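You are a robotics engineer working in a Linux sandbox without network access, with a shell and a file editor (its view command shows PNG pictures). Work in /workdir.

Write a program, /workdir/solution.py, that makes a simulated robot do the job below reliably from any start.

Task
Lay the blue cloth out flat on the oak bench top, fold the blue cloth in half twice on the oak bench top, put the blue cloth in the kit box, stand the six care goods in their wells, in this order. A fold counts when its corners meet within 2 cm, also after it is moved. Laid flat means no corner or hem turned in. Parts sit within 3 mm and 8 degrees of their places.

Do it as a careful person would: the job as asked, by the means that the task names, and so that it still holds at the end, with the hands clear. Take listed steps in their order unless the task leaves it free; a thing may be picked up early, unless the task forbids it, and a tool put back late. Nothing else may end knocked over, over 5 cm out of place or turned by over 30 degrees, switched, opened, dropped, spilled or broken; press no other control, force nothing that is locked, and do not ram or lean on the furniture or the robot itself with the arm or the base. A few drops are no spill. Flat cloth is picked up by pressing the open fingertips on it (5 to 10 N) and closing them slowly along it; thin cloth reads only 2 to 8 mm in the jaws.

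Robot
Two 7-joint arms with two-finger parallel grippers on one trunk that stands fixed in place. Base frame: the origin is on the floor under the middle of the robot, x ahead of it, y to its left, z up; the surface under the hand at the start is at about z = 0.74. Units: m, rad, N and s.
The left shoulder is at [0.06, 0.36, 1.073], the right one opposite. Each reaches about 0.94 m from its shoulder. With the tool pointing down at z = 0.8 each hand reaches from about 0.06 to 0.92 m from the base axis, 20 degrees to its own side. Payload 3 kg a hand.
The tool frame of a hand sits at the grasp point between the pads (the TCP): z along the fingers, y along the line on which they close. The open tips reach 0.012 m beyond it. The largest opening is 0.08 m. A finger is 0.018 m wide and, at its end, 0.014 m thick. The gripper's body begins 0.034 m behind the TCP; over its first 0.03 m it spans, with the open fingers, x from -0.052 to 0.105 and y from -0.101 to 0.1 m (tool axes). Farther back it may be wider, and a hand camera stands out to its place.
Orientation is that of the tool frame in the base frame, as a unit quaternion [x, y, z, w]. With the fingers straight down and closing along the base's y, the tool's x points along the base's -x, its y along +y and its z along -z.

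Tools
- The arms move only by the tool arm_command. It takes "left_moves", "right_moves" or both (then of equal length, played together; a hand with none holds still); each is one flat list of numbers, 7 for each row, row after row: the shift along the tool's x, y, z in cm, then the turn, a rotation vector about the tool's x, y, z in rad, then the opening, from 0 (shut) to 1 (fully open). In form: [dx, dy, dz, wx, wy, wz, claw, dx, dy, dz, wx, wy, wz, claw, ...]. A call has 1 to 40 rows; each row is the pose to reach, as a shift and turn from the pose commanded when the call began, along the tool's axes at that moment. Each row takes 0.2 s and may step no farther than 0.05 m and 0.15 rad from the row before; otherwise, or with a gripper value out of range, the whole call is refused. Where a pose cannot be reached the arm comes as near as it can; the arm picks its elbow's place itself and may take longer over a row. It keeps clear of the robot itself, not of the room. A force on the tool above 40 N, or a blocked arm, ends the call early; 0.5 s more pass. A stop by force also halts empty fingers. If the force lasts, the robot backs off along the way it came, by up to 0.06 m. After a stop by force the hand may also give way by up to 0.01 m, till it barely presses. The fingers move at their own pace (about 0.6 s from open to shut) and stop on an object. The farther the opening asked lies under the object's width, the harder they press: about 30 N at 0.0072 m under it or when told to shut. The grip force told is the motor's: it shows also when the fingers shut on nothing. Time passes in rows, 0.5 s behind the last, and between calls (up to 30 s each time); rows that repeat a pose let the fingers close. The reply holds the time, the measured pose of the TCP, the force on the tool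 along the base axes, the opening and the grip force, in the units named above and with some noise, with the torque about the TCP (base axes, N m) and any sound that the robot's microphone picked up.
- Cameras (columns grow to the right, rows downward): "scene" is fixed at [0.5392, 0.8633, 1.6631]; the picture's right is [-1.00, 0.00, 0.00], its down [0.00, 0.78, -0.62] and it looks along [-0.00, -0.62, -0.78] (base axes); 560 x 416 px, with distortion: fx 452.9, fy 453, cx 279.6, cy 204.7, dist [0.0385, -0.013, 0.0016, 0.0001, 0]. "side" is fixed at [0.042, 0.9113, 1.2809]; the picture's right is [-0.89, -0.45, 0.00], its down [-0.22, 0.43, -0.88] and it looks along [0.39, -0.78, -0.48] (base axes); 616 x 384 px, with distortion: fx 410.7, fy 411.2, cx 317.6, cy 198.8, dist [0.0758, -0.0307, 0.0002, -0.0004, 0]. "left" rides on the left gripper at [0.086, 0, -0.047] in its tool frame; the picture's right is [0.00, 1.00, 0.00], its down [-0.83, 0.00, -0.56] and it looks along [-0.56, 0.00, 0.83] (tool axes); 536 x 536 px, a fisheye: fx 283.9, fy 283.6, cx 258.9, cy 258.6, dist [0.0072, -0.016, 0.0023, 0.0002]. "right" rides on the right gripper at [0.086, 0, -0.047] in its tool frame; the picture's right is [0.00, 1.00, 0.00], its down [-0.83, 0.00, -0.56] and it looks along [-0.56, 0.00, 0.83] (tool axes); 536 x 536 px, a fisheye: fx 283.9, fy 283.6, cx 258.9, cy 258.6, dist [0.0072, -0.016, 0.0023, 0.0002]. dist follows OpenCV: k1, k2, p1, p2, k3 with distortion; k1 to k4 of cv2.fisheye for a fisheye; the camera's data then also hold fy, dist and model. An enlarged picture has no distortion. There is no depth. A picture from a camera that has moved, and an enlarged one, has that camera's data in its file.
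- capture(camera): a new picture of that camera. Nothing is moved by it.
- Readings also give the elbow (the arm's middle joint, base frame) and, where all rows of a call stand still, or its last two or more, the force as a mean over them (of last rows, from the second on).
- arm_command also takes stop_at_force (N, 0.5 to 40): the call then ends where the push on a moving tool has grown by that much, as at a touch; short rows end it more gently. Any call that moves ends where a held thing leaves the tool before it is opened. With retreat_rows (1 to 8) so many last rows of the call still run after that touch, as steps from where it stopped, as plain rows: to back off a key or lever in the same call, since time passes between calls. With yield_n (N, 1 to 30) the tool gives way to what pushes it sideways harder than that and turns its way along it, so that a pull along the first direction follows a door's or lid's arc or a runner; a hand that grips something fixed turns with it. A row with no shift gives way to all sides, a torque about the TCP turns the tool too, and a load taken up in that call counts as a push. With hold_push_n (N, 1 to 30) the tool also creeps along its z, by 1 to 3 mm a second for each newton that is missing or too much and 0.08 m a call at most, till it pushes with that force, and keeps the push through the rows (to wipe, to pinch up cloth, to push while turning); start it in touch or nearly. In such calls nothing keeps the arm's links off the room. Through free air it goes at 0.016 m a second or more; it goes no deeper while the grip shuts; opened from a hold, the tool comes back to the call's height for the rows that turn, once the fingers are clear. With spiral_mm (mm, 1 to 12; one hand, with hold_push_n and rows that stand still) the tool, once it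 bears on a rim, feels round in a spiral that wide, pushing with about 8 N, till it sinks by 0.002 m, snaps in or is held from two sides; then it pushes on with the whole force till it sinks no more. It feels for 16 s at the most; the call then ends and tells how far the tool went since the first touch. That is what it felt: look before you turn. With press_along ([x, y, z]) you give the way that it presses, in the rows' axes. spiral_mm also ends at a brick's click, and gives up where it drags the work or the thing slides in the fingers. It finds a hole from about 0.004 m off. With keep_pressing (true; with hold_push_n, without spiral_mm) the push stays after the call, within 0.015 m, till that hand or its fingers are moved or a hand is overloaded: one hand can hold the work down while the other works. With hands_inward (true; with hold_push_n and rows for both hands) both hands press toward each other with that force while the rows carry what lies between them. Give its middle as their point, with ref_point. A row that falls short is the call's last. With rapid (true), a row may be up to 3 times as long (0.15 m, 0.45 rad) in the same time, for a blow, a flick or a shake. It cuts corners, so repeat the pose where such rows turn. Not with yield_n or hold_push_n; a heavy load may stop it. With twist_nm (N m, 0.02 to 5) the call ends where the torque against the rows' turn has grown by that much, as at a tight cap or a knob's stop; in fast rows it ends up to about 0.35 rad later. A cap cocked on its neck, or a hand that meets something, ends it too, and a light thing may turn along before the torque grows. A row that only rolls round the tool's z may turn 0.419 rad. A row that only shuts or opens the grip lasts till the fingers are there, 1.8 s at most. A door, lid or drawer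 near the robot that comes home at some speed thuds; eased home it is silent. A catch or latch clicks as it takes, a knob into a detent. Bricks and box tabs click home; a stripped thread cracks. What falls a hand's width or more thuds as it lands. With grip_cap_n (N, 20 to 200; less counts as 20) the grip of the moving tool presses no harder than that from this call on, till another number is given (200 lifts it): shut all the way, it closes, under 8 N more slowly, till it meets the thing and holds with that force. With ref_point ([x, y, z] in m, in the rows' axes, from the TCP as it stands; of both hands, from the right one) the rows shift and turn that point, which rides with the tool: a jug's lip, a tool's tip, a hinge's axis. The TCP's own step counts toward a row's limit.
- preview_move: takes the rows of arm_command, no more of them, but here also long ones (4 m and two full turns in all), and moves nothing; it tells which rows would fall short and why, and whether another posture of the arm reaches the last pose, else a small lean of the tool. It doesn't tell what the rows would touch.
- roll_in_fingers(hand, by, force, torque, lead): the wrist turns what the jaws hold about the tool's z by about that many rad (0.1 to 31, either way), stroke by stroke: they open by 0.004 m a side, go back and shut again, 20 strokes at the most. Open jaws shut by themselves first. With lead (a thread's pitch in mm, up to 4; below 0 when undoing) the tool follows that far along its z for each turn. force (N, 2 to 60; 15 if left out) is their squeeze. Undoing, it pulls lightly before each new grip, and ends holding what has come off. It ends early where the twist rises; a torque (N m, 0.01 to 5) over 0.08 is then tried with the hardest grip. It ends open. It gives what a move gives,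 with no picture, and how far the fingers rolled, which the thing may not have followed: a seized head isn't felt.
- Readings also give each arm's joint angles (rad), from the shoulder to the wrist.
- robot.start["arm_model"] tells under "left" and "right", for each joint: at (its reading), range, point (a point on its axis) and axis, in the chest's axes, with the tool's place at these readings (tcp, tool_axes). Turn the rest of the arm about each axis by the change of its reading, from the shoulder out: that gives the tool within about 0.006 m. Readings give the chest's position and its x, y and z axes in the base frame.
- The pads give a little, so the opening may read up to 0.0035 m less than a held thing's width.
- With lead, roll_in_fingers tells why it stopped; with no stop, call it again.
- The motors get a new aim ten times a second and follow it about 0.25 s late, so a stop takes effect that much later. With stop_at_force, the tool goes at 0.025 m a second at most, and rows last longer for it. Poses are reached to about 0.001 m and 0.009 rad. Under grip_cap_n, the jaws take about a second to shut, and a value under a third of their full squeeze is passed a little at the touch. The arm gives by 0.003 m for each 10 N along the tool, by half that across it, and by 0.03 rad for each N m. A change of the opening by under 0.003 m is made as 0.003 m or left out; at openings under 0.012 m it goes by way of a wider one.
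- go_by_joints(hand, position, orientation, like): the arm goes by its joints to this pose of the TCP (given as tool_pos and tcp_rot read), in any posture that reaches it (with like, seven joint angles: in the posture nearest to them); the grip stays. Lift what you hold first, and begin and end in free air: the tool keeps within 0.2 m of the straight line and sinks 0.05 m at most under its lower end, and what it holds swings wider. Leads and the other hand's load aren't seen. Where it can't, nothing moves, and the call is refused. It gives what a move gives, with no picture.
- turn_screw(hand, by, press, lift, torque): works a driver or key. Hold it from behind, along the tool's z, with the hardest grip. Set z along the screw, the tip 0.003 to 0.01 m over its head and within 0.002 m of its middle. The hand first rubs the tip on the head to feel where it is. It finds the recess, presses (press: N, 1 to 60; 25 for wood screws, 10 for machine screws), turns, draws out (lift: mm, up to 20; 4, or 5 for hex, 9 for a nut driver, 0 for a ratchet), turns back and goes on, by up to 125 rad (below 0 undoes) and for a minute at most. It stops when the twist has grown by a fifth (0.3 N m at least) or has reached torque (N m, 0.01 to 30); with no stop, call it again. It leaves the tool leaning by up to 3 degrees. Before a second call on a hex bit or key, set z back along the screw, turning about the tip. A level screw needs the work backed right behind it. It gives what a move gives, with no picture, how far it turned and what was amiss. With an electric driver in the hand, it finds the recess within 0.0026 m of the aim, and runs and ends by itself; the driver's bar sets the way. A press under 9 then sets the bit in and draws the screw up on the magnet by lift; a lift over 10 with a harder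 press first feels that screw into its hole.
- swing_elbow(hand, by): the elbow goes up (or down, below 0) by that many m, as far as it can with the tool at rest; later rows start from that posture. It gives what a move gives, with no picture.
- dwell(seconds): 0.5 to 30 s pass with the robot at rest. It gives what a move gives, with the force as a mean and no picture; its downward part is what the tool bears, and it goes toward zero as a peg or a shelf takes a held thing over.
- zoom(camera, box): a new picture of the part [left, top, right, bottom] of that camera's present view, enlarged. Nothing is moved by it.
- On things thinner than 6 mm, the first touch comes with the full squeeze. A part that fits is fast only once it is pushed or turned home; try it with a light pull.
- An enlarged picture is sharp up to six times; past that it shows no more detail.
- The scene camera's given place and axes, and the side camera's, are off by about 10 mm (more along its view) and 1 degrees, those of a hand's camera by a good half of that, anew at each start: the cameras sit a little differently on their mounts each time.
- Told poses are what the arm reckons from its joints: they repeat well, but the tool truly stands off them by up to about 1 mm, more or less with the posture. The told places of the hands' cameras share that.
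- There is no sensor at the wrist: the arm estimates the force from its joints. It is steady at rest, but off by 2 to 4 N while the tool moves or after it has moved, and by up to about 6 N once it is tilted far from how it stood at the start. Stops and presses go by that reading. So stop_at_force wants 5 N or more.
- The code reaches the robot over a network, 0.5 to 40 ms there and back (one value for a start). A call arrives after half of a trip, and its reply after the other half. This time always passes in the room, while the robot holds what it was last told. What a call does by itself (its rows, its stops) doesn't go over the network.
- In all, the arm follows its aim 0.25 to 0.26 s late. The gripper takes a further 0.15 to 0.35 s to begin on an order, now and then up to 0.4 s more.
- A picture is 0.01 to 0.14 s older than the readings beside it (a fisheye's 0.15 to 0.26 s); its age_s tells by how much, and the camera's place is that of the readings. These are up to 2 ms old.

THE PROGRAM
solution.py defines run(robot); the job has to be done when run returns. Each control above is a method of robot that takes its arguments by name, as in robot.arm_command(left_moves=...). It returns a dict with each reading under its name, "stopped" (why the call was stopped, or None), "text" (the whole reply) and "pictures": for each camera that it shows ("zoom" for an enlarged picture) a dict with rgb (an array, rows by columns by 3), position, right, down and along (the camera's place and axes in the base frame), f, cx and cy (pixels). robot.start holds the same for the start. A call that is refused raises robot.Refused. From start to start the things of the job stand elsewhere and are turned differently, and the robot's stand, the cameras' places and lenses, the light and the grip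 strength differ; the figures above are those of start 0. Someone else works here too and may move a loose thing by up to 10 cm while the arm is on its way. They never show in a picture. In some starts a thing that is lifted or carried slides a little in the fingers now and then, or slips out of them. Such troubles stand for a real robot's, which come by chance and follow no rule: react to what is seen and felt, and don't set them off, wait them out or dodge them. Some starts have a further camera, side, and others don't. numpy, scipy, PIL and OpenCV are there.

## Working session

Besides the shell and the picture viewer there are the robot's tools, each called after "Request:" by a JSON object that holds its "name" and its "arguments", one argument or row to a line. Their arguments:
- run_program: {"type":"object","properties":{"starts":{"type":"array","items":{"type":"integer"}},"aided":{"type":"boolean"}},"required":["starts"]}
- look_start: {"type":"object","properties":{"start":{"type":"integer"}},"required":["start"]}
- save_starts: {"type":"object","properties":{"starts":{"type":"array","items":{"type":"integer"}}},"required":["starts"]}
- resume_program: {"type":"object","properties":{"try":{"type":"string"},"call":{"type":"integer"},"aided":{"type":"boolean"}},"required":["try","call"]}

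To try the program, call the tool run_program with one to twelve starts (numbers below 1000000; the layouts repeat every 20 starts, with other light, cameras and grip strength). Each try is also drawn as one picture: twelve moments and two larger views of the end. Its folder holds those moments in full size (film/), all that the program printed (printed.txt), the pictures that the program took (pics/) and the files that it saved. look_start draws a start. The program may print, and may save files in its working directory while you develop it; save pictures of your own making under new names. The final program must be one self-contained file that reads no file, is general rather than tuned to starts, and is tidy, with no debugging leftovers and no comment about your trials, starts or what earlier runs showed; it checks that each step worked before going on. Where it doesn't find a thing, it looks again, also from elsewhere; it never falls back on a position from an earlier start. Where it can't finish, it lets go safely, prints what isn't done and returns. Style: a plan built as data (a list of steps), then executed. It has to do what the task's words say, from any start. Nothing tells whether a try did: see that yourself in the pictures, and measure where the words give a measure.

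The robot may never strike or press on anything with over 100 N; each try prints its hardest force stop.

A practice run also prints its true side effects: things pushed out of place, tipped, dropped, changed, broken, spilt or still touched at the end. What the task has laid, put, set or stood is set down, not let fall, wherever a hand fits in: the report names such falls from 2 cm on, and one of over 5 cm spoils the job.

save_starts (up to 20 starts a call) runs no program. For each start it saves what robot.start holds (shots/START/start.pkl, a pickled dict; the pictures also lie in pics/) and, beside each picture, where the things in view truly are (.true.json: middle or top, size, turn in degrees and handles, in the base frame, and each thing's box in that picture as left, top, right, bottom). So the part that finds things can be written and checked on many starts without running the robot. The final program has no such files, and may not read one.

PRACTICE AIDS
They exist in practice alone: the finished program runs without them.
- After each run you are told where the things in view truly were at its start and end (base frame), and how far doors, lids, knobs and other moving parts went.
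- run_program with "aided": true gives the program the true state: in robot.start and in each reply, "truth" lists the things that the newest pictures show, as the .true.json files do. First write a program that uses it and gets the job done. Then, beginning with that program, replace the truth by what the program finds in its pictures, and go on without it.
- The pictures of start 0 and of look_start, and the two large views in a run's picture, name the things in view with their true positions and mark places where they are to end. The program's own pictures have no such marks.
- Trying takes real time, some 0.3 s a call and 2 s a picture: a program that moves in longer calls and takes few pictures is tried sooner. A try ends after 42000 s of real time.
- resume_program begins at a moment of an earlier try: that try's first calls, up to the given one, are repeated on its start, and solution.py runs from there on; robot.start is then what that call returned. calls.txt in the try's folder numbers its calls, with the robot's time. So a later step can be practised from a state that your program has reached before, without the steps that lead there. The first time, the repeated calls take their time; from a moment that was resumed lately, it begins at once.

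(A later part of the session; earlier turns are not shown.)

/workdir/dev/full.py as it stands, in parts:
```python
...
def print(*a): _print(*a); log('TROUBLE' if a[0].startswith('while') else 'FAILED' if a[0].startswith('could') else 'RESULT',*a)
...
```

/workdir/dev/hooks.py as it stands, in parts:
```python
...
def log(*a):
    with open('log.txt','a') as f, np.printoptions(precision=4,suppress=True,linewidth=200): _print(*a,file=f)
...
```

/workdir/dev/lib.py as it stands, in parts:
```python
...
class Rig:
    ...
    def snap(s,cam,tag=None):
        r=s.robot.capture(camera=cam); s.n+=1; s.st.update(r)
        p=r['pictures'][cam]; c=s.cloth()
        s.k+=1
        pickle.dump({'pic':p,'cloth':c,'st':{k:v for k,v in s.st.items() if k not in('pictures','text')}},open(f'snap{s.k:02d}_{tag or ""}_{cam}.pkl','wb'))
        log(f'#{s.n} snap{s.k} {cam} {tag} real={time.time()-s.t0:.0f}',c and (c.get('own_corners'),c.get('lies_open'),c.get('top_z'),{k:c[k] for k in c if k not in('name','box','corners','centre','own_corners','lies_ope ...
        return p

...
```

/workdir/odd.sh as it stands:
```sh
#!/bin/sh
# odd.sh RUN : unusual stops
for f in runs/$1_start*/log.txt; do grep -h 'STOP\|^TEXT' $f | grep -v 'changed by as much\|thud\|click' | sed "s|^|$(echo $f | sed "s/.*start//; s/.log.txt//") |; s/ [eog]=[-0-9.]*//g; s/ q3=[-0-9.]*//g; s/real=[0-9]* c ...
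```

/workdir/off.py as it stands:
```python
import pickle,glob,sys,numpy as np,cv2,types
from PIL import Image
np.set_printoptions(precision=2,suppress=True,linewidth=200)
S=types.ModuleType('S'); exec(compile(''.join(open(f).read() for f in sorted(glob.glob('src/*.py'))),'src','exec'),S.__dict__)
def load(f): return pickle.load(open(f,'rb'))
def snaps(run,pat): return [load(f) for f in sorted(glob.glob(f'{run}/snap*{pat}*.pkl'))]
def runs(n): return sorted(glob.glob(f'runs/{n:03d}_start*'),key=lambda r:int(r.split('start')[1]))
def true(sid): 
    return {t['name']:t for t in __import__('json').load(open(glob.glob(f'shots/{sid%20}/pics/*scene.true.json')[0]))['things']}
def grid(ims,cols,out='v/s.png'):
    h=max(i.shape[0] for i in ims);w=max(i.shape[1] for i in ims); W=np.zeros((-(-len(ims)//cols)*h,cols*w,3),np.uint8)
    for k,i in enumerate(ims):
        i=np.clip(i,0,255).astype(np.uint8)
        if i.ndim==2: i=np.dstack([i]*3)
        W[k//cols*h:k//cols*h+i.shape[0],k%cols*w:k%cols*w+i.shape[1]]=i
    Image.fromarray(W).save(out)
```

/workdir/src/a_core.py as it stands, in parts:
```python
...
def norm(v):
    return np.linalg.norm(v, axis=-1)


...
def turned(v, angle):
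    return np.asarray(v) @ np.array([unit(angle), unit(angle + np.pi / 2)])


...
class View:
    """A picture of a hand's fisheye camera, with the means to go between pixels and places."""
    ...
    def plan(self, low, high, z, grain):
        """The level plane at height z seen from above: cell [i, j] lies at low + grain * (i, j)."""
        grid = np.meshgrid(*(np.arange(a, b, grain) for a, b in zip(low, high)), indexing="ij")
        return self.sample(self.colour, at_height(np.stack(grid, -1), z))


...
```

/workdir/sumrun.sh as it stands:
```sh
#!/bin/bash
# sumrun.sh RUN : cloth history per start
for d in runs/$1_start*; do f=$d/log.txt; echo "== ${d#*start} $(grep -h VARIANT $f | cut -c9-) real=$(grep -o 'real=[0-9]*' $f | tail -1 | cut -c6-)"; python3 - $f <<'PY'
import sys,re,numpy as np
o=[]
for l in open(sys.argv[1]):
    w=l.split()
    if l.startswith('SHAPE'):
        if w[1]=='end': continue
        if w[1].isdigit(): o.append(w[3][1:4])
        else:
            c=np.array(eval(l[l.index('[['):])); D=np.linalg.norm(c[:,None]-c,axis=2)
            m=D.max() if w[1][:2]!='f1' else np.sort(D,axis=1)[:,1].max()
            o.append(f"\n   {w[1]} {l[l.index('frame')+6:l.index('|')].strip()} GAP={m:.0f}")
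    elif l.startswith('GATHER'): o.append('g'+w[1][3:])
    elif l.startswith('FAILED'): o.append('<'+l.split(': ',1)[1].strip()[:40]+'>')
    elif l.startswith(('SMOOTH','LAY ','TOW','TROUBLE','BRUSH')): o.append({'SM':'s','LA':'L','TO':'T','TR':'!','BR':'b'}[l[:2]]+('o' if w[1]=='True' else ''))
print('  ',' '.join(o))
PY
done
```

```bash
cd /workdir; sed -i "s/    elif l.startswith('GATHER'): o.append('g'+w\[1\]\[3:\])/    elif l.startswith('GATHER'): o.append('g'+w[1][3:]+w[2][3:])\n    elif l.startswith('CURLS'): o.append('C'+l[6:].strip().replace(' ',''))/" sumrun.sh; ./sumrun.sh 065; ./odd.sh 065 | cut -c1-230
```

```text
== 100 limit=100 real=6196
   .24 T .21 L .35 L .38 L ! .37 L .81 L .92 b .93 s .94 s .97 C[(-3,1),(15,16),(-14,1),(-1,5)] L .83 b .84 b .85 L .96 s .98 s .99 C[(-3,1),(16,16),(-14,1),(-2,2)] L .97 s .98 s .98 C[(16,15),(-4,1),(-2,2),(-18,1)] L .89 b .90 L .92 L .95 s .99 s .99 C[(-1,1),(-2,1),(-13,1),(4,10)] 
   f1 [145 294] miss 8 GAP=7 g032028 
   f2 [149 157] miss 10 GAP=33 <the quarters do not lie on each other> .26
== 101 limit=100 real=5871
   .24 L .65 L .94 s .98 s .99 C[(-16,5),(5,5),(-9,4),(-1,2)] 
   f1 [144 293] miss 7 GAP=6 g029029 
   f2 [147 147] miss 6 GAP=15 
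   box [148 150] miss 6 GAP=7 <stopped on the way: stopped in row 5 (ri> <the green silk reel is not to be seen> <the green silk reel is not to be seen> <the green silk reel is not to be seen> <the green silk reel is not to be seen> <stopped on the way: stopped in row 5 (ri> <stopped on the way: stopped in row 4 (ri> <stopped on the way: stopped in row 5 (ri> <not every good stands in its well> <the green silk reel is not to be seen> <the green silk reel is not to be seen> <the green silk reel is not to be seen> <the green silk reel is not to be seen> <the green silk reel is not to be seen> <not every good stands in its well> <the green silk reel is not to be seen> <the green silk reel is not to be seen> <the green silk reel is not to be seen> <the green silk reel is not to be seen> <the green silk reel is not to be seen> <not every good stands in its well> <the green silk reel is not to be seen> <the green silk reel is not to be seen> <the green silk reel is not to be seen> <the green silk reel is not to be seen> <the green silk reel is not to be seen> <not every good stands in its well> 
   box [149 149] miss 6 GAP=6
== 102 limit=100 real=6104
   .24 L .81 L .95 s .96 s .98 C[(7,3),(-6,1),(1,1),(-4,4)] 
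   f1 [144 289] miss 6 GAP=12 g029026 
   f2 [149 156] miss 13 GAP=33 <the quarters do not lie on each other> .27 L .33 L .44 L .50 L .59 L .88 L .95 s .93 s .96 C[(-1,1),(-4,4),(18,11),(-3,4)] L .97 s .97 s .97 C[(-5,5),(3,1),(-5,5),(9,9)] 
   f1 [145 293] miss 7 GAP=9 g029026 
   f2 [152 162] miss 20 GAP=36 <the quarters do not lie on each other> .26 L .19
== 103 limit=100 real=6062
   .23 T .24 L .82 b .91 s .89 s .91 s .90 s .92 L .97 b .97 Lo .78 b .79 b .83 b .76 L .77 L .96 s .98 s .99 C[(-12,3),(0,7),(9,4),(-8,10)] L .98 s .98 s .98 C[(-13,1),(-6,4),(-11,9),(7,1)] 
   f1 [145 294] miss 6 GAP=10 g029031 
   f2 [149 152] miss 6 GAP=16 <the quarters do not lie on each other> .26 L .39 L .49 L .73 L .97
== 105 limit=100 real=6114
   .31 L .46 L ! .47 L .35 L .32 L .73 L .91 b .95 L .89 b .90 Lo .78 b .76 L .29 L .36 To .29 L .49 L .88 b .90 b .86 Lo .75 b .81 L .94
== 108 limit=100 real=6097
   .28 L .79 L .94 s .95 s .95 s .94 s .87 L .93 s .95 s .95 C[(-6,4),(9,5),(7,12),(-11,1)] L .95 s .96 s .96 C[(6,4),(-5,4),(-6,1),(9,10)] 
   f1 [142 287] miss 7 GAP=4 g029027 
   f2 [150 159] miss 11 GAP=33 <the quarters do not lie on each other> .27 L .24 L .42 L .69 L ! .64 L .85 b .9 L .90
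== 111 limit=100 real=6249
   .30 L .45 L .72 L .83 L .93 s .94 s .97 C[(1,1),(1,1),(0,4),(15,12)] L .91 b .91 L .97 s .98 s .98 C[(-8,1),(0,1),(-3,5),(22,16)] L .95 s .98 s .98 C[(-3,1),(2,1),(0,5),(17,14)] L .96 s .98 s .98 C[(-3,1),(2,1),(2,5),(21,16)] L .93 s .98 s .99 C[(-2,1),(4,1),(2,5),(19,16)] L .97 s .97 s .98 C[(-1,1),(5,1),(1,5),(12,12)] 
   f1 [145 291] miss 8 GAP=8 g028031 
   f2 [145 152] miss 8 GAP=16 <the quarters do not lie on each other> .26 L .29
== 112 limit=100 real=6091
   <stopped on the way: stopped in row 16 (r> .31 T .31 L .86 s .82 L .88 s .96 s .98 C[(-2,1),(3,5),(9,5),(-1,1)] <the cloth is not in the fingers> .87 L .93 s .88 s .94 s .90 s .94 L .80 b .83 b .80 L .85 L .90 s .90 s .91 s .89 s .90 L .81 L .92 b .95 b .76 L .73 L .87 b .89 Lo .68
== 113 limit=100 real=6056
   .27 L ! .26 T .33 L .48 L .81 L .95 s .96 s .96 C[(1,5),(-5,2),(3,14),(-6,1)] 
   f1 [145 293] miss 12 GAP=13 g031026 
   f2 [146 149] miss 12 GAP=19 <the quarters do not lie on each other> .24 L .26 L .32 L .55 L .91 s .93 s .94 s .87 L .96 b .98 Lo .65 L ! .58 L .86 b .87 s .92
== 116 limit=100 real=6049
   .28 L .89 L .84 b .83 b .86 b .86 Lo .77 L ! .73 L .55 To .36 L .58 L ! .50 L .43 L .79 L .88 b .89 Lo .72 b .74 L .95 s .98 s .98 C[(12,11),(4,1),(0,1),(15,9)] L .95 s .98 s .98 C[(19,13),(4,1),(0,1),(16,9)] L .94 s .99 s .99 C[(20,13),(2,1),(-3,1),(19,11)] L .95
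== 117 limit=100 real=6067
   .26 T .31 L .44 L .82 L .88 s .90 s .97 C[(2,6),(14,9),(3,6),(3,1)] L .94 s .95 s .97 C[(2,5),(9,4),(-5,4),(4,1)] 
   f1 [144 287] miss 6 GAP=27 g029029 
   f2 [152 170] miss 27 GAP=47 <the quarters do not lie on each other> .27 L .35 L .53 L .41 L ! .38 L ! .38 L .66 L .72 L .85 L .85 b .85
== 119 limit=100 real=6174
   .24 L .85 b .88 s .85 L .97 s .98 s .98 C[(5,4),(3,4),(-5,1),(-1,3)] 
   f1 [145 295] miss 7 GAP=12 g03203 
   f2 [150 151] miss 8 GAP=21 <the quarters do not lie on each other> .26 L .24 L .25 L .37 L .86 L .91 b .91 L .88 s .92 s .94 s .98 C[(1,1),(3,5),(-2,4),(2,12)] 
   f1 [147 288] miss 6 GAP=5 g0303 
   f2 [147 150] miss 8 GAP=19 
   box [153 164] miss 18 GAP=40 <the cloth is not inside the box> .27
100 #341  n=4   L=[0.52, 0.08, 0.75, -2.64, -0.35, -0.18] F=[1.5, 0.1, -0.8] R=[0.44, 0.03, 0.76, 0.49, 0.34, 0.18] F=[0.6, -1.4, 0.9] STOP stopped in row 3 (left hand): the held thing left the tool
101 #183  n=5   R=[0.41, -0.27, 0.89, 0.30, -0.00, 0.00] F=[0.6, 0.1, -1.4] STOP stopped in row 5 (right hand): the held thing left the tool
101 #259  n=6   R=[0.72, -0.58, 0.87, -0.24, 0.00, -0.00] F=[1.0, 1.2, -0.9] STOP stopped in row 5 (right hand): the held thing left the tool
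101 #322  n=2 {'hold_push_n': 10, 'spiral_mm': 4}  R=[0.58, -0.49, 0.77, 0.04, 0.00, 0.00] F=[1.2, 1.4, 1.0] STOP stopped in row 2 (right hand): it sank and bears again, or is held from two sides
101 #336  n=6   R=[0.44, -0.36, 0.85, 0.07, -0.00, -0.00] F=[1.4, 2.4, -2.2] STOP stopped in row 4 (right hand): the held thing left the tool
101 #357  n=2 {'hold_push_n': 10, 'spiral_mm': 4}  R=[0.65, -0.44, 0.77, -0.05, 0.00, -0.00] F=[1.7, 1.2, 0.8] STOP stopped in row 2 (right hand): it sank and bears again, or is held from two sides
101 #392  n=5   R=[0.49, -0.26, 0.90, 0.30, -0.00, 0.00] F=[0.7, 2.0, -2.4] STOP stopped in row 5 (right hand): the held thing left the tool
102 #167  n=10 {'hold_push_n': 6}  L=[0.66, 0.25, 0.75, -1.40, -0.00, 0.00] F=[0.7, -0.2, 0.4] R=[0.66, -0.03, 0.75, 2.06, -0.00, -0.00] F=[-0.5, -0.5, -0.4] STOP stopped in row 6 (left hand): the force on the tool passed its limi
105 #48  n=17 {'hold_push_n': 7}  L=[0.49, 0.49, 0.75, -1.61, 0.0, 0.0] F=[1.0, -0.3, 0.9] R=[0.54, 0.32, 0.75, 1.07, 0.21, 0.40] F=[-2.6, -0.3, 0.1] STOP stopped in row 11 (left hand): the force on the tool passed its limit at 46
105 #62  n=17 {'hold_push_n': 7}  L=[0.41, 0.36, 0.75, -1.05, 0.0, 0.0] F=[-0.5, 0.9, 0.3] R=[0.58, 0.22, 0.75, 3.10, 0.00, -0.00] F=[0.4, 2.6, 0.3] STOP stopped in row 5 (left hand): the force on the tool passed its limit at 49 N
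105 #205  n=17 {'hold_push_n': 7}  L=[0.61, 0.27, 0.75, -2.18, -0.25, -0.36] F=[1.1, -0.6, 1.4] R=[0.43, 0.19, 0.75, -0.19, 0.01, -0.00] F=[1.1, -0.4, 1.8] STOP stopped in row 10 (left hand): the held thing left the tool
108 #135  n=17 {'hold_push_n': 7}  L=[0.70, 0.32, 0.75, 0.84, 0.00, 0.00] F=[-0.6, -1.5, 1.5] R=[0.70, 0.10, 0.75, 2.35, 0.21, -0.21] F=[-0.3, 0.7, -0.2] STOP stopped in row 12 (right hand): the arm was blocked (hand on the other 
111 #57  n=17 {'hold_push_n': 7}  L=[0.54, 0.12, 0.75, -0.37, 0.00, -0.00] F=[0.0, 1.5, 2.4] R=[0.40, -0.01, 0.75, 1.04, 0.0, 0.0] F=[-0.7, -1.0, 2.9] STOP stopped in row 10 (right hand): the force on the tool passed its limit at 
112 #55  n=26   R=[0.73, -0.23, 0.90, 0.27, 0.00, 0.00] F=[-0.4, 2.5, -1.0] STOP stopped in row 16 (right hand): the held thing left the tool
112 #151  n=1   L=[0.60, 0.23, 0.78, -1.61, 0.00, 0.00] F=[-0.9, 1.2, 1.3] R=[0.59, -0.00, 0.77, 1.52, 0.00, -0.00] F=[-0.2, -0.1, -1.6] STOP stopped in row 1 (left hand): the held thing left the tool
113 #50  n=1   L=[0.77, 0.34, 0.77, 0.19, -0.15, -0.03] F=[1.0, 0.4, 1.5] R=[0.67, 0.22, 0.78, 0.57, 0.37, 0.24] F=[0.7, 0.2, -0.2] STOP stopped in row 1 (right hand): the held thing left the tool
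116 #129  n=1   L=[0.53, 0.20, 0.78, -1.82, -0.00, -0.00] F=[2.4, -0.8, -2.2] R=[0.58, -0.01, 0.77, 2.43, -0.00, -0.00] F=[0.2, -0.2, -0.9] STOP stopped in row 1 (left hand): the held thing left the tool
117 #70  n=17 {'hold_push_n': 7}  L=[0.57, 0.23, 0.75, -0.04, 0.00, -0.00] F=[-0.5, -0.1, 2.0] R=[0.44, 0.07, 0.75, 1.20, 0.0, 0.0] F=[-0.8, -0.1, -0.2] STOP stopped in row 8 (right hand): the force on the tool passed its limit at
117 #187  n=19 {'stop_at_force': 6}  L=[0.76, 0.30, 1.04, -1.51, 0.00, 0.00] F=[0.7, -0.1, -0.2] R=[0.76, 0.07, 1.05, 1.40, 0.17, 0.51] F=[1.5, 0.3, 2.0] STOP stopped in row 8 (right hand): the held thing left the tool
117 #239  n=17 {'hold_push_n': 7}  L=[0.42, 0.42, 0.75, -0.90, 0.0, 0.0] F=[-1.0, 1.2, 0.0] R=[0.55, 0.25, 0.75, 2.98, 0.15, -0.02] F=[-0.5, 0.5, 2.6] STOP stopped in row 7 (left hand): the force on the tool passed its limit at 40
119 #26  n=17 {'hold_push_n': 7}  L=[0.67, 0.25, 0.75, -1.98, -0.05, -0.13] F=[0.7, -0.7, -1.5] R=[0.61, 0.12, 0.75, 1.42, 0.02, 0.15] F=[0.1, 0.0, 2.7] STOP stopped in row 10 (right hand): the held thing left the tool
119 #122  n=20 {'stop_at_force': 6}  L=[0.76, 0.21, 1.04, -1.42, 0.00, -0.00] F=[0.9, -0.8, 1.3] R=[0.76, -0.01, 1.05, 1.49, 0.16, 0.08] F=[1.1, -0.5, 0.4] STOP stopped in row 8 (left hand): the held thing left the tool
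119 #133  n=17 {'hold_push_n': 7}  L=[0.49, 0.04, 0.75, -1.52, 0.01, -0.29] F=[-0.1, 0.5, 2.8] R=[0.53, -0.05, 0.75, 2.14, -0.24, 0.37] F=[2.6, -0.9, 2.0] STOP stopped in row 10 (left hand): the held thing left the tool
```

```bash
cd /workdir && cat t39b.py; python3 t39b.py 060 061 065 2>&1 | cut -c1-200
```

```text
from off import *
import re
# fold 1 -> fold 2 in a common frame
for run in sorted(glob.glob('runs/'+sys.argv[1]+'_start*')):
    try: L=open(run+'/log.txt').read().split('\n')
    except: continue
    last=None; f1=None; hold=''
    for l in L:
        m=re.search(r'\(\[\[(.*?)\]\], ',l)
        if l.startswith('#') and m: last=np.array(eval('[['+m.group(1)+']]'))
        if l.startswith('GATHER'): hold='     '+l[7:13]
        if l.startswith('SHAPE f1'): f1=last; fr=re.search(r'frame \[.*?\] miss \d+',l).group(0)
        if l.startswith('SHAPE f2') and f1 is not None:
            way=np.array([0,-1.]); o=np.argsort(-f1[:,:2]@way); (Lb,Ub),(Lt,Ut)=[sorted(e,key=lambda i:f1[i,2]) for e in(o[:2],o[2:])]
            I=lambda v:np.int32(np.round(v*1000)).tolist()
            # (longer, outward)
            g=lambda c,i,j,s:I(np.array([s*(c[i,1]-c[j,1]),c[i,0]-c[j,0]]))
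            print(run[5:],fr,'idx',Ub,Lb,Lt,Ut,'f1 b',g(f1,Ub,Lb,-1),'t',g(f1,Ut,Lt,1),'| f2 Ub',g(last,Ub,Lb,1),'Lt',g(last,Lt,Lb,1),'Ut-Lt',g(last,Ut,Lt,1),'z',I(last[[Ub,Lb,Lt,Ut],2]-.74),'gap',int(1000*S.norm(last[:,None,:2]-last[:,:2]).max()),hold[5:],re.search(r'frame \[.*?\] miss \d+',l).group(0)); f1=None
060_start60 frame [143 285] miss 6 idx 2 1 3 0 f1 b [13, 17] t [2, -3] | f2 Ub [-4, 21] Lt [-9, 28] Ut-Lt [-5, 7] z [1, 12, 1, 1] gap 37  frame [150 157] miss 14
060_start66 frame [144 295] miss 6 idx 2 1 0 3 f1 b [-1, 1] t [-2, 7] | f2 Ub [-14, 5] Lt [5, -3] Ut-Lt [-4, 1] z [1, 3, 3, 7] gap 20  frame [145 151] miss 6
060_start68 frame [146 294] miss 9 idx 2 1 3 0 f1 b [-3, 4] t [4, -3] | f2 Ub [-2, -1] Lt [-3, -7] Ut-Lt [4, 6] z [1, 7, 7, 7] gap 7  frame [145 147] miss 5
060_start77 frame [143 291] miss 6 idx 2 3 1 0 f1 b [-4, -5] t [13, 19] | f2 Ub [3, -4] Lt [-8, -21] Ut-Lt [9, 22] z [1, 1, 3, 11] gap 23  frame [147 149] miss 6
```

```bash
cd /workdir && for r in 060 061; do ./sumrun.sh $r | grep -E '^ +(f1|f2|box)' | cut -c1-70 | sed 's/<.*//; s/  */ /g' | tr '\n' '|' ; echo; done; cat t51.py; cat t38.py
```

```text
 f1 [143 285] miss 6 GAP=21 .26 | f2 [150 157] miss 14 GAP=38 | f1 [146 292] miss 6 GAP=6 | f1 [145 294] miss 5 GAP=22 | f1 [144 290] miss 5 GAP=8 | f1 [145 291] miss 7 GAP=7 | f1 [144 295] miss 6 GAP=7 .25 | f2 [145 151] miss 6 GAP=21 | f1 [146 294] miss 9 GAP=5 .25 | f2 [145 147] miss 5 GAP=8 | f1 [144 294] miss 7 GAP=11 | f1 [143 291] miss 6 GAP=23 .25 | f2 [147 149] miss 6 GAP=24 |
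 f1 [144 289] miss 4 GAP=8 g028 | f2 [170 176] miss 41 GAP=79 | f1 [144 289] miss 8 GAP=13 g0225131 | f1u [143 286] miss 7 GAP=19 g024 | f1u [144 281] miss 7 GAP=21 g0245735 | f1u [144 279] miss 6 GAP=25 g0245114 | f1u [146 280] miss 8 GAP=25 g0245458 | f2 [144 155] miss 12 GAP=24 | f1 [144 288] miss 7 GAP=13 g03 | f2 [149 151] miss 8 GAP=45 | f1 [144 291] miss 7 GAP=4 g027 | f1u [145 290] miss 8 GAP=4 g029 | f2 [148 153] miss 12 GAP=22 | f1 [144 293] miss 7 GAP=5 g027 | f1u [145 289] miss 6 GAP=5 g029 | f2 [147 151] miss 10 GAP=19 | f1 [145 292] miss 6 GAP=48 g027 | f1u [144 287] miss 5 GAP=45 g027 | f1u [145 289] miss 7 GAP=43 g027 | f1u [146 285] miss 9 GAP=43 g027 | f1u [147 285] miss 10 GAP=42 g027 | f2 [151 155] miss 12 GAP=45 | f1 [146 289] miss 9 GAP=8 g0254905 | f1u [146 288] miss 7 GAP=7 g029 | f2 [148 148] miss 5 GAP=24 | box [150 151] miss 6 GAP=3 | box [151 152] miss 7 GAP=2| f1 [144 292] miss 9 GAP=4 g0314908 | f2 [145 149] miss 5 GAP=10 | box [149 150] miss 5 GAP=7 | box [149 151] miss 6 GAP=7| f1 [144 289] miss 11 GAP=10 g021 | f1u [144 288] miss 9 GAP=11 g027 | f1u [145 289] miss 9 GAP=13 g027 | f1u [144 289] miss 9 GAP=16 g039 | f2 [149 159] miss 33 GAP=78 | f1 [144 293] miss 9 GAP=22 g024 | f1u [143 293] miss 14 GAP=26 g024 | f1u [144 292] miss 13 GAP=24 g027 | f1u [149 289] miss 15 GAP=23 g027 | f1u [150 288] miss 15 GAP=23 g036 | f2 [152 157] miss 22 GAP=38 | f1 [144 291] miss 6 GAP=12 g026 | f1u [144 289] miss 4 GAP=10 g026 | f1u [144 288] miss 5 GAP=8 g026 | f1u [144 288] miss 5 GAP=7 g026 | f1u [143 287] miss 4 GAP=8 g025 | f2 [147 151] miss 12 GAP=30 | f1 [145 293] miss 9 GAP=16 g023 | f1u [145 289] miss 9 GAP=15 g0264976 | f1u [144 283] miss 9 GAP=13 g0665478 | f2 [146 148] miss 8 GAP=18 | box [147 157] miss 7 GAP=21 | f1 [144 292] miss 7 GAP=9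 g0254906 | f1u [145 291] miss 7 GAP=9 g025 | f1u [145 289] miss 6 GAP=7 g025 | f1u [147 290] miss 6 GAP=11 g029 | f2 [150 151] miss 10 GAP=22 | f1 [142 295] miss 9 GAP=7 g029 | f2 [148 161] miss 19 GAP=30 | f1 [144 292] miss 8 GAP=6 g029 | f2 [150 154] miss 15 GAP=31 | f1 [144 292] miss 5 GAP=3 g029 | f2 [155 158] miss 15 GAP=47 |
from off import *
# t51.py cols px half corner run/start:n,n : crops round one true corner
cols=int(sys.argv[1]); N=int(sys.argv[2]); h=float(sys.argv[3]); K=int(sys.argv[4]); ims=[]
for a in sys.argv[5:]:
    r,_,ns=a.partition(':'); run=f'runs/{r.replace("/","_start")}'
    for n in ns.split(','):
        f=glob.glob(run+f'/snap{int(n):03d}*.pkl')[0]; d=load(f); pic=d['pic']; p=np.ascontiguousarray(pic['rgb'])
        C=np.array(d['cloth']['own_corners']); U=S.View(pic,d['mount']).pixels(C); cx,cy=U[K]
        k=N/2/h; M=np.array([[k,0,N/2-k*cx],[0,k,N/2-k*cy]]); p=cv2.warpAffine(p,M,(N,N),flags=cv2.INTER_CUBIC)
        for u in U: cv2.circle(p,tuple(np.int32(M@np.r_[u,1]).tolist()),2,(255,0,0),-1)
        cv2.putText(p,f'{r}:{n} z{(C[K,2]-.74)*1000:.0f}',(4,14),0,.5,(255,255,0),1); ims.append(p)
grid(ims,cols)
from off import *
# t38.py cols px run/start:n,n : whole pictures
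cols=int(sys.argv[1]); N=int(sys.argv[2]); ims=[]
for a in sys.argv[3:]:
    r,_,ns=a.partition(':'); run=f'runs/{r.replace("/","_start")}'
    for n in ns.split(','):
        f=glob.glob(run+f'/snap{int(n):03d}*.pkl')[0]; d=load(f); p=np.ascontiguousarray(d['pic']['rgb']); k=N/max(p.shape[:2])
        p=cv2.resize(p,None,fx=k,fy=k,interpolation=cv2.INTER_CUBIC); cv2.putText(p,f'{r}:{n}',(4,14),0,.5,(255,255,0),1); ims.append(p)
grid(ims,cols)
```

```bash
cd /workdir && cat > t59.py <<'EOF'
from off import *
import re
I=lambda v:np.int32(np.round(np.array(v)*1000)).tolist()
for run in sorted(sum((glob.glob('runs/'+r+'_start*') for r in sys.argv[1:]),[])):
    L=open(run+'/log.txt').read().split('\n'); last=None; f1=None; hold=''; way=None; sn=None; rub=''
    for k,l in enumerate(L):
        m=re.search(r'snap(\d+).*\(\[\[(.*?)\]\], ',l)
        if l.startswith('#') and m: last=np.array(eval('[['+m.group(2)+']]')); sn=m.group(1)
        if l.startswith('EASIEST'):
            v=list(map(float,re.findall(r'-?\d+\.\d*',l))); way=np.array(v[2:4]); end=np.array(v[:2])
        if l.startswith('GATHER'): hold=l[7:20]
        if l.startswith('SHAPE f1'): f1=last; w1=way; s1=sn
        if l.startswith('SHAPE f2') and f1 is not None:
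            u1=-w1; a1=S.turned(u1,-np.pi/2); o=np.argsort(-f1[:,:2]@a1); (Lb,Ub),(Lt,Ut)=[sorted(e,key=lambda i:f1[i,2]) for e in(o[:2],o[2:])]
            g=lambda c,i,j,al,u:I([(c[i,:2]-c[j,:2])@al,(c[i,:2]-c[j,:2])@u]); u=S.turned(way,np.pi/2)
            print(run[5:],s1,sn,'f1 b',g(f1,Ub,Lb,a1,u1),'t',g(f1,Ut,Lt,-a1,u1),'| f2 (from end) Ub,Lb,Lt,Ut',[I([(end-last[i,:2])@way,(last[i,:2]-end)@u]) for i in(Ub,Lb,Lt,Ut)],'z',I(last[[Ub,Lb,Lt,Ut],2]-.74),'gap',int(1000*S.norm(last[:,None,:2]-last[:,:2]).max()),hold); f1=None
EOF
python3 t59.py 065; grep -A9 -m1 'way=array(\[ *0\.[2-6]' runs/065_start108/log.txt | sed 's/ [eg]=[-0-9.]*//g; s/ q3=[-0-9.]*//g' | cut -c1-260
```

```text
065_start100 54 55 f1 b [-2, -7] t [-5, 4] | f2 (from end) Ub,Lb,Lt,Ut [[100, 62], [95, 69], [125, 56], [115, 60]] z [2, 5, 9, 12] gap 32 0.0032 0.0028
065_start101 29 30 f1 b [-1, 0] t [-1, 5] | f2 (from end) Ub,Lb,Lt,Ut [[97, 78], [111, 72], [111, 75], [112, 75]] z [2, 1, 2, 5] gap 14 0.0029 0.0029
065_start102 24 25 f1 b [-11, 0] t [3, 3] | f2 (from end) Ub,Lb,Lt,Ut [[83, 74], [112, 66], [113, 71], [115, 70]] z [1, 1, 3, 5] gap 32 0.0029 0.0026
065_start102 43 44 f1 b [-4, 8] t [-6, 6] | f2 (from end) Ub,Lb,Lt,Ut [[88, 75], [97, 46], [115, 52], [111, 55]] z [2, 1, 4, 13] gap 35 0.0029 0.0026
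065_start103 42 43 f1 b [9, 3] t [-4, 0] | f2 (from end) Ub,Lb,Lt,Ut [[108, 70], [111, 61], [123, 64], [113, 64]] z [1, 2, 6, 16] gap 16 0.0029 0.0031
065_start108 39 40 f1 b [2, 0] t [-4, 3] | f2 (from end) Ub,Lb,Lt,Ut [[91, 61], [99, 56], [123, 58], [113, 66]] z [1, 1, 1, 7] gap 32 0.0029 0.0027
065_start111 53 54 f1 b [-1, -5] t [-8, 0] | f2 (from end) Ub,Lb,Lt,Ut [[101, 83], [93, 89], [103, 86], [88, 83]] z [3, 3, 8, 20] gap 16 0.0028 0.0031
065_start113 28 29 f1 b [12, -2] t [-11, 3] | f2 (from end) Ub,Lb,Lt,Ut [[107, 72], [111, 65], [106, 72], [93, 73]] z [1, 3, 15, 19] gap 19 0.0031 0.0026
065_start117 31 32 f1 b [11, 25] t [3, 4] | f2 (from end) Ub,Lb,Lt,Ut [[83, 88], [109, 59], [112, 54], [115, 54]] z [1, 1, 1, 2] gap 46 0.0029 0.0029
065_start119 22 23 f1 b [6, 4] t [11, -5] | f2 (from end) Ub,Lb,Lt,Ut [[100, 80], [110, 71], [94, 85], [111, 79]] z [1, 3, 1, 3] gap 21 0.0032 0.003 
065_start119 38 39 f1 b [-3, 4] t [-5, 2] | f2 (from end) Ub,Lb,Lt,Ut [[97, 79], [111, 68], [114, 72], [106, 72]] z [3, 2, 3, 15] gap 18 0.003 0.003 [
EASIEST Lay(end=array([0.4412, 0.0599]), way=array([ 0.39  , -0.9208]), sweep=0.26, height=0.16)
DOWN [array([ 0.5234,  0.1813,  0.7606, -2.639 ]), array([0.4358, 0.1332, 0.7606, 0.5026])]
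#213  n=16  real=3263 clk=421.5 L=[0.5235, 0.1816, 0.7721, -2.6402, -0.3511, -0.1959] F=[-0.8, 0.0, 1.3] o=0.0796 R=[0.4349, 0.1342, 0.7735, 0.5053, 0.3453, 0.1931] F=[0.0, -2.4, -0.9] o=0.08
#214  n=5  real=3281 clk=423.0 L=[0.5238, 0.181, 0.7567, -2.6388, -0.3501, -0.1896] F=[-1.2, -0.7, 3.7] o=0.0796 R=[0.4358, 0.1325, 0.7562, 0.4969, 0.3486, 0.1902] F=[-0.1, 0.1, 1.0] o=0.08
#215  n=17 {'hold_push_n': 20} real=3372 clk=429.1 L=[0.5235, 0.1788, 0.7565, -2.6388, -0.3382, -0.1887] F=[-0.1, 0.3, 24.8] o=0.0262 R=[0.4398, 0.136, 0.7561, 0.4989, 0.3535, 0.1939] F=[2.6, -1.0, 16.3] o=0.0269
#216  n=4  real=3390 clk=430.5 L=[0.5198, 0.1792, 0.7625, -2.6388, -0.3482, -0.1892] F=[-0.8, -0.4, -1.3] o=0.0269 R=[0.4397, 0.1347, 0.7612, 0.4969, 0.3519, 0.1931] F=[-0.4, -1.2, 1.1] o=0.0267
#217  n=1  real=3402 clk=431.6 L=[0.5197, 0.1791, 0.7626, -2.6388, -0.3482, -0.1892] F=[-1.3, -0.7, -1.0] o=0.0029 R=[0.4399, 0.1348, 0.7617, 0.4969, 0.3519, 0.1931] F=[-0.9, -0.9, 2.1] o=0.0027
hold {'left': 0.0029, 'right': 0.0027}
GATHER 0.0029 0.0027 [ 0.5234  0.1813  0.7606 -2.639 ]
#218  n=17  real=3487 clk=435.5 L=[0.3831, 0.3178, 0.91, -2.7452, -0.3671, -0.1559] F=[-2.2, -3.0, 0.3] o=0.0029 R=[0.2967, 0.2814, 0.9094, 0.3924, 0.3714, 0.1559] F=[3.6, 0.0, -0.9] o=0.0027
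```

```bash
cd /workdir && cat > t60.py <<'EOF'
from off import *
# t60.py cols px halfsize(m) run/start:n,n : enhanced plan views round the cloth
cols=int(sys.argv[1]); N=int(sys.argv[2]); h=float(sys.argv[3]); ims=[]
for a in sys.argv[4:]:
    r,_,ns=a.partition(':'); run=f'runs/{r.replace("/","_start")}'
    for n in ns.split(','):
        d=load(glob.glob(run+f'/snap{int(n):03d}*.pkl')[0]); v=S.View(d['pic'],d['mount']); v.colour=np.float32(d['pic']['rgb'])
        C=np.array(d['cloth']['own_corners']); c=np.array(d['cloth']['centre'][:2]); g=2*h/N
        p=v.plan(c-h,c+h,.743,g)[:N,:N]; m=np.median(p[N//2-30:N//2+30,N//2-30:N//2+30].reshape(-1,3),0); p=np.ascontiguousarray(np.clip((p-m)*2.5+[90,130,190],0,255).astype(np.uint8)[::-1,::-1])
        for i in np.argsort(C[:,2]):
            q=N-1-(C[i,:2]-c+h)/g; cv2.circle(p,(int(q[1]),int(q[0])),2,(255,0,0),-1); cv2.putText(p,f'{(C[i,2]-.74)*1000:.0f}',(int(q[1])+3,int(q[0])),0,.35,(255,255,255),1)
        cv2.putText(p,f'{r}:{n}',(4,14),0,.5,(0,0,0),1); ims.append(p)
grid(ims,cols)
EOF
python3 t60.py 4 380 0.115 065/100:55 065/101:30 065/102:25,44 065/103:43 065/108:40 065/111:54 065/113:29 065/117:32 065/119:23,39 064/54:2
```

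```text
(no output)
```

View /workdir/v/s.png

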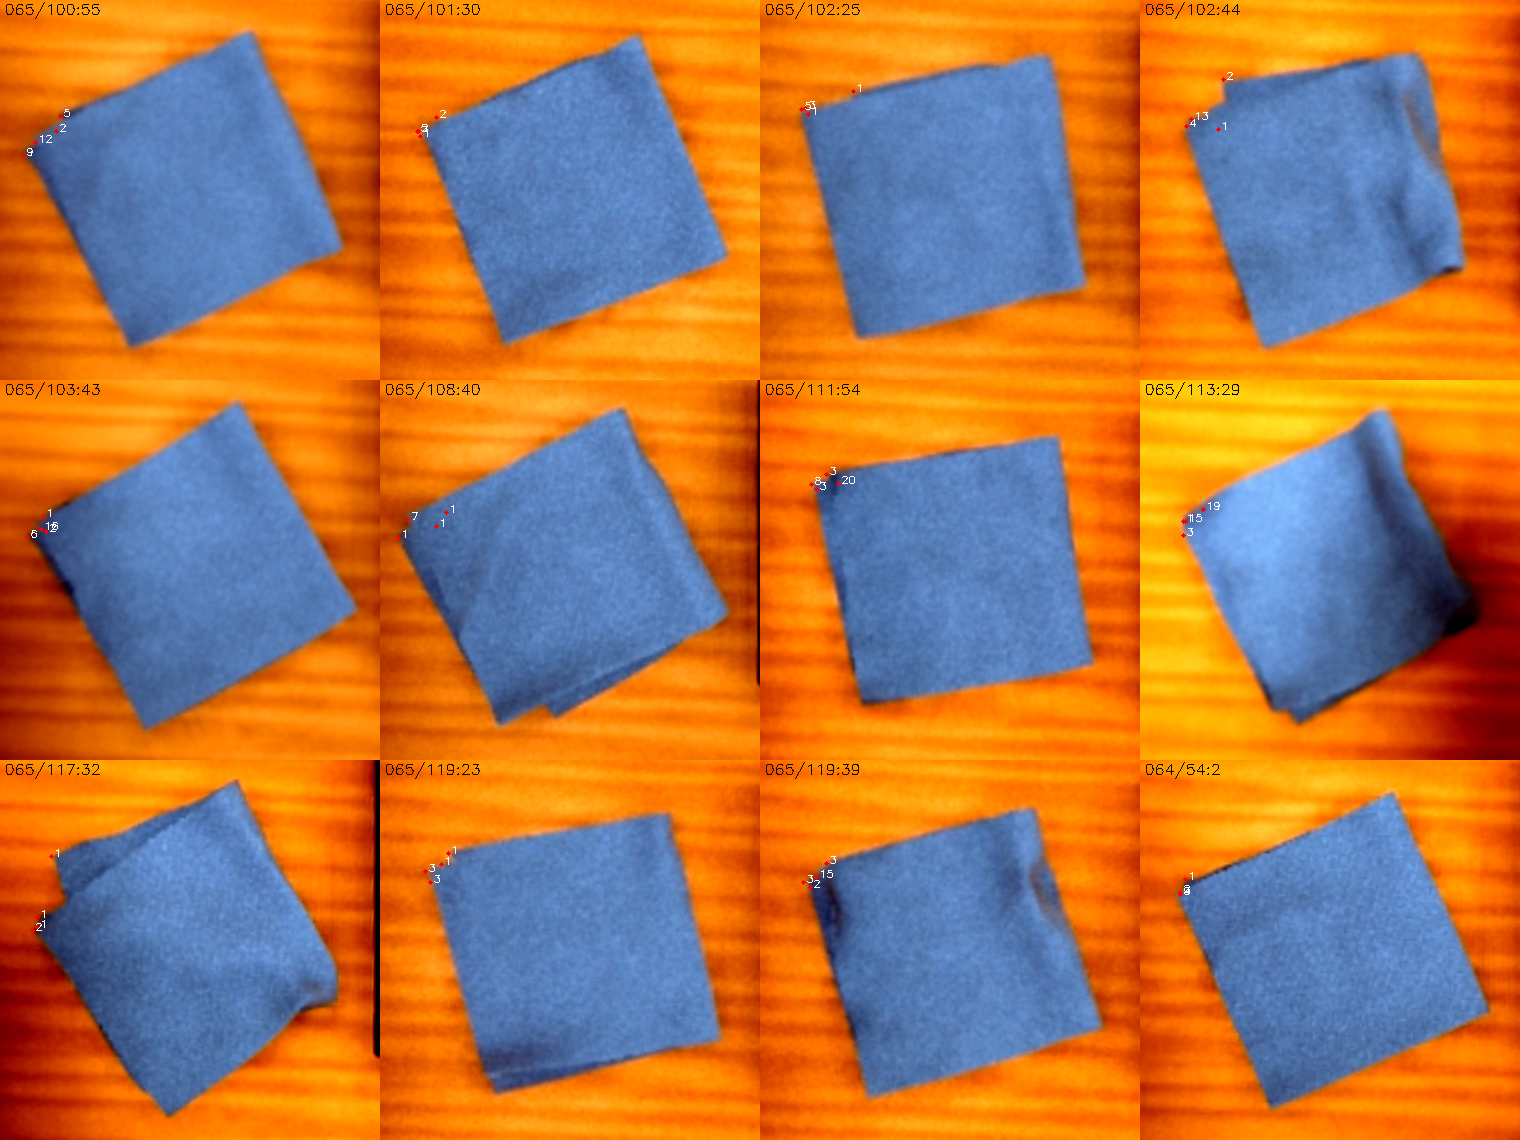

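```bash
cd /workdir; ls -lt dev/ | awk '{print $5,$8,$9}' | tr '\n' ';'; ls *.md *.txt 2>/dev/null; cat > t61.py <<'EOF'
from off import *
import re
I=lambda v:np.int32(np.round(np.array(v)*1000)).tolist()
for run in sorted(glob.glob('runs/0*_start*')):
    try: L=open(run+'/log.txt').read().split('\n')
    except: continue
    last=None; f2=None; way=np.array([0,-1.])
    for l in L:
        m=re.search(r'snap(\d+).*\(\[\[(.*?)\]\], ',l)
        if l.startswith('#') and m: last=np.array(eval('[['+m.group(2)+']]'))
        if l.startswith('EASIEST'): way=np.array(list(map(float,re.findall(r'-?\d+\.\d*',l)))[2:4])
        if l.startswith('SHAPE f2'): f2=last; fr=re.search(r'frame \[.*?\]',l).group(0)
        if l.startswith('SHAPE box') and f2 is not None:
            o=np.argsort(f2[:,2]); g=lambda c,w:[I([-(c[i,:2]-c[:,:2].mean(0))@w,(c[i,:2]-c[:,:2].mean(0))@S.turned(w,np.pi/2),c[i,2]-.74]) for i in o]
            print(run[5:],fr,g(f2,way),'->',g(last,np.array([0,-1.])),re.search(r'frame \[.*?\]',l).group(0)); f2=None
    H=[l for l in L if l.startswith(('hold','GATHER'))]
    if run[5:8]=='065': print('   ',run[5:],' '.join(''.join(x[3:5].ljust(2,'0') for x in re.findall(r'0\.\d+',l)[:2])+('G' if l[0]=='G' else '') for l in H))
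EOF
python3 t61.py | cut -c1-260; grep -h RES runs/06[23]_start54/log.txt | cut -c1-200
```

```text
  ;240 09:26 x.py;4523 09:26 full.py;2092 07:20 w.py;1638 04:36 res.py;3647 02:59 cyc.py;2966 02:31 k.py;2720 19:36 hooks.py;995 18:52 z.py;2185 18:30 y.py;4069 04:51 e12.py;574 03:49 e10.py;6392 03:49 fold.py;1234 03:14 e11.py;4425 00:13 e9.py;13842 00:13 g_cloth_008.txt;1335 00:09 e8.py;2297 23:36 e7.py;796 23:31 goods_test.py;1072 23:02 e6.py;1494 22:49 e5.py;2870 22:12 e4.py;6819 22:12 lib.py;2974 21:50 e3.py;807 21:36 e2.py;951 21:33 e1.py;m1.txt
m2.txt
queue.txt
011_start16 frame [155 158] [[17, 15, 2], [-4, 3, 3], [-13, -18, 5], [0, 0, 8]] -> [[-39, 16, 12], [92, -33, 7], [-26, -2, 4], [-26, 19, 22]] frame [155 158]
011_start2 frame [147 204] [[78, -14, 0], [-70, -50, 1], [-4, 33, 3], [-6, 31, 15]] -> [[-28, -13, 32], [-32, -32, 28], [28, -16, 8], [31, 60, 5]] frame [147 204]
011_start4 frame [150 152] [[3, 10, 1], [16, 2, 1], [-12, -21, 1], [-6, 8, 5]] -> [[-5, 9, 6], [28, -17, 5], [-17, -2, 5], [-7, 11, 7]] frame [150 152]
011_start5 frame [144 148] [[-12, -3, 1], [-3, -2, 1], [27, 3, 1], [-11, 2, 8]] -> [[-21, 18, 5], [20, -62, 9], [12, 21, 5], [-12, 24, 7]] frame [144 148]
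RES gath [[76, -109, 6], [73, -111, 1], [70, 114, 1], [71, 114, 4]]
RES hang (np.int64(2), np.int64(1), np.int64(0), np.int64(3)) [[-5, 6], [1, 0], [-6, -3]] z [37 32 31 38] gap 43 top 0.92
RES laid (np.int64(2), np.int64(1), np.int64(0), np.int64(3)) [[-4, 5], [-1, 4], [0, 3]] z [2 2 2 7] gap 6 top 0.771
RES f2 (np.int64(2), np.int64(1), np.int64(0), np.int64(3)) [[-4, 5], [-2, 4], [-1, 3]] z [2 2 3 8] gap 6 top 0.751
RES gath [[75, -111, 7], [73, -112, 1], [69, 114, 1], [68, 116, 5]]
RES hang (np.int64(2), np.int64(1), np.int64(0), np.int64(3)) [[-7, 6], [0, 2], [-2, -3]] z [39 32 32 34] gap 39 top 0.92
RES laid (np.int64(2), np.int64(1), np.int64(0), np.int64(3)) [[-9, 6], [-1, 1], [3, -2]] z [1 1 2 7] gap 14 top 0.773
RES f2 (np.int64(2), np.int64(1), np.int64(0), np.int64(3)) [[-9, 7], [0, 2], [2, -1]] z [1 1 2 7] gap 13 top 0.754Traceback (most recent call last):
  File "/workdir/t61.py", line 15, in <module>
    print(run[5:],fr,g(f2,way),'->',g(last,np.array([0,-1.])),re.search(r'frame \[.*?\]',l).group(0)); f2=None
                                                              ^^^^^^^^^^^^^^^^^^^^^^^^^^^^^^^^^^^
AttributeError: 'NoneType' object has no attribute 'group'
```

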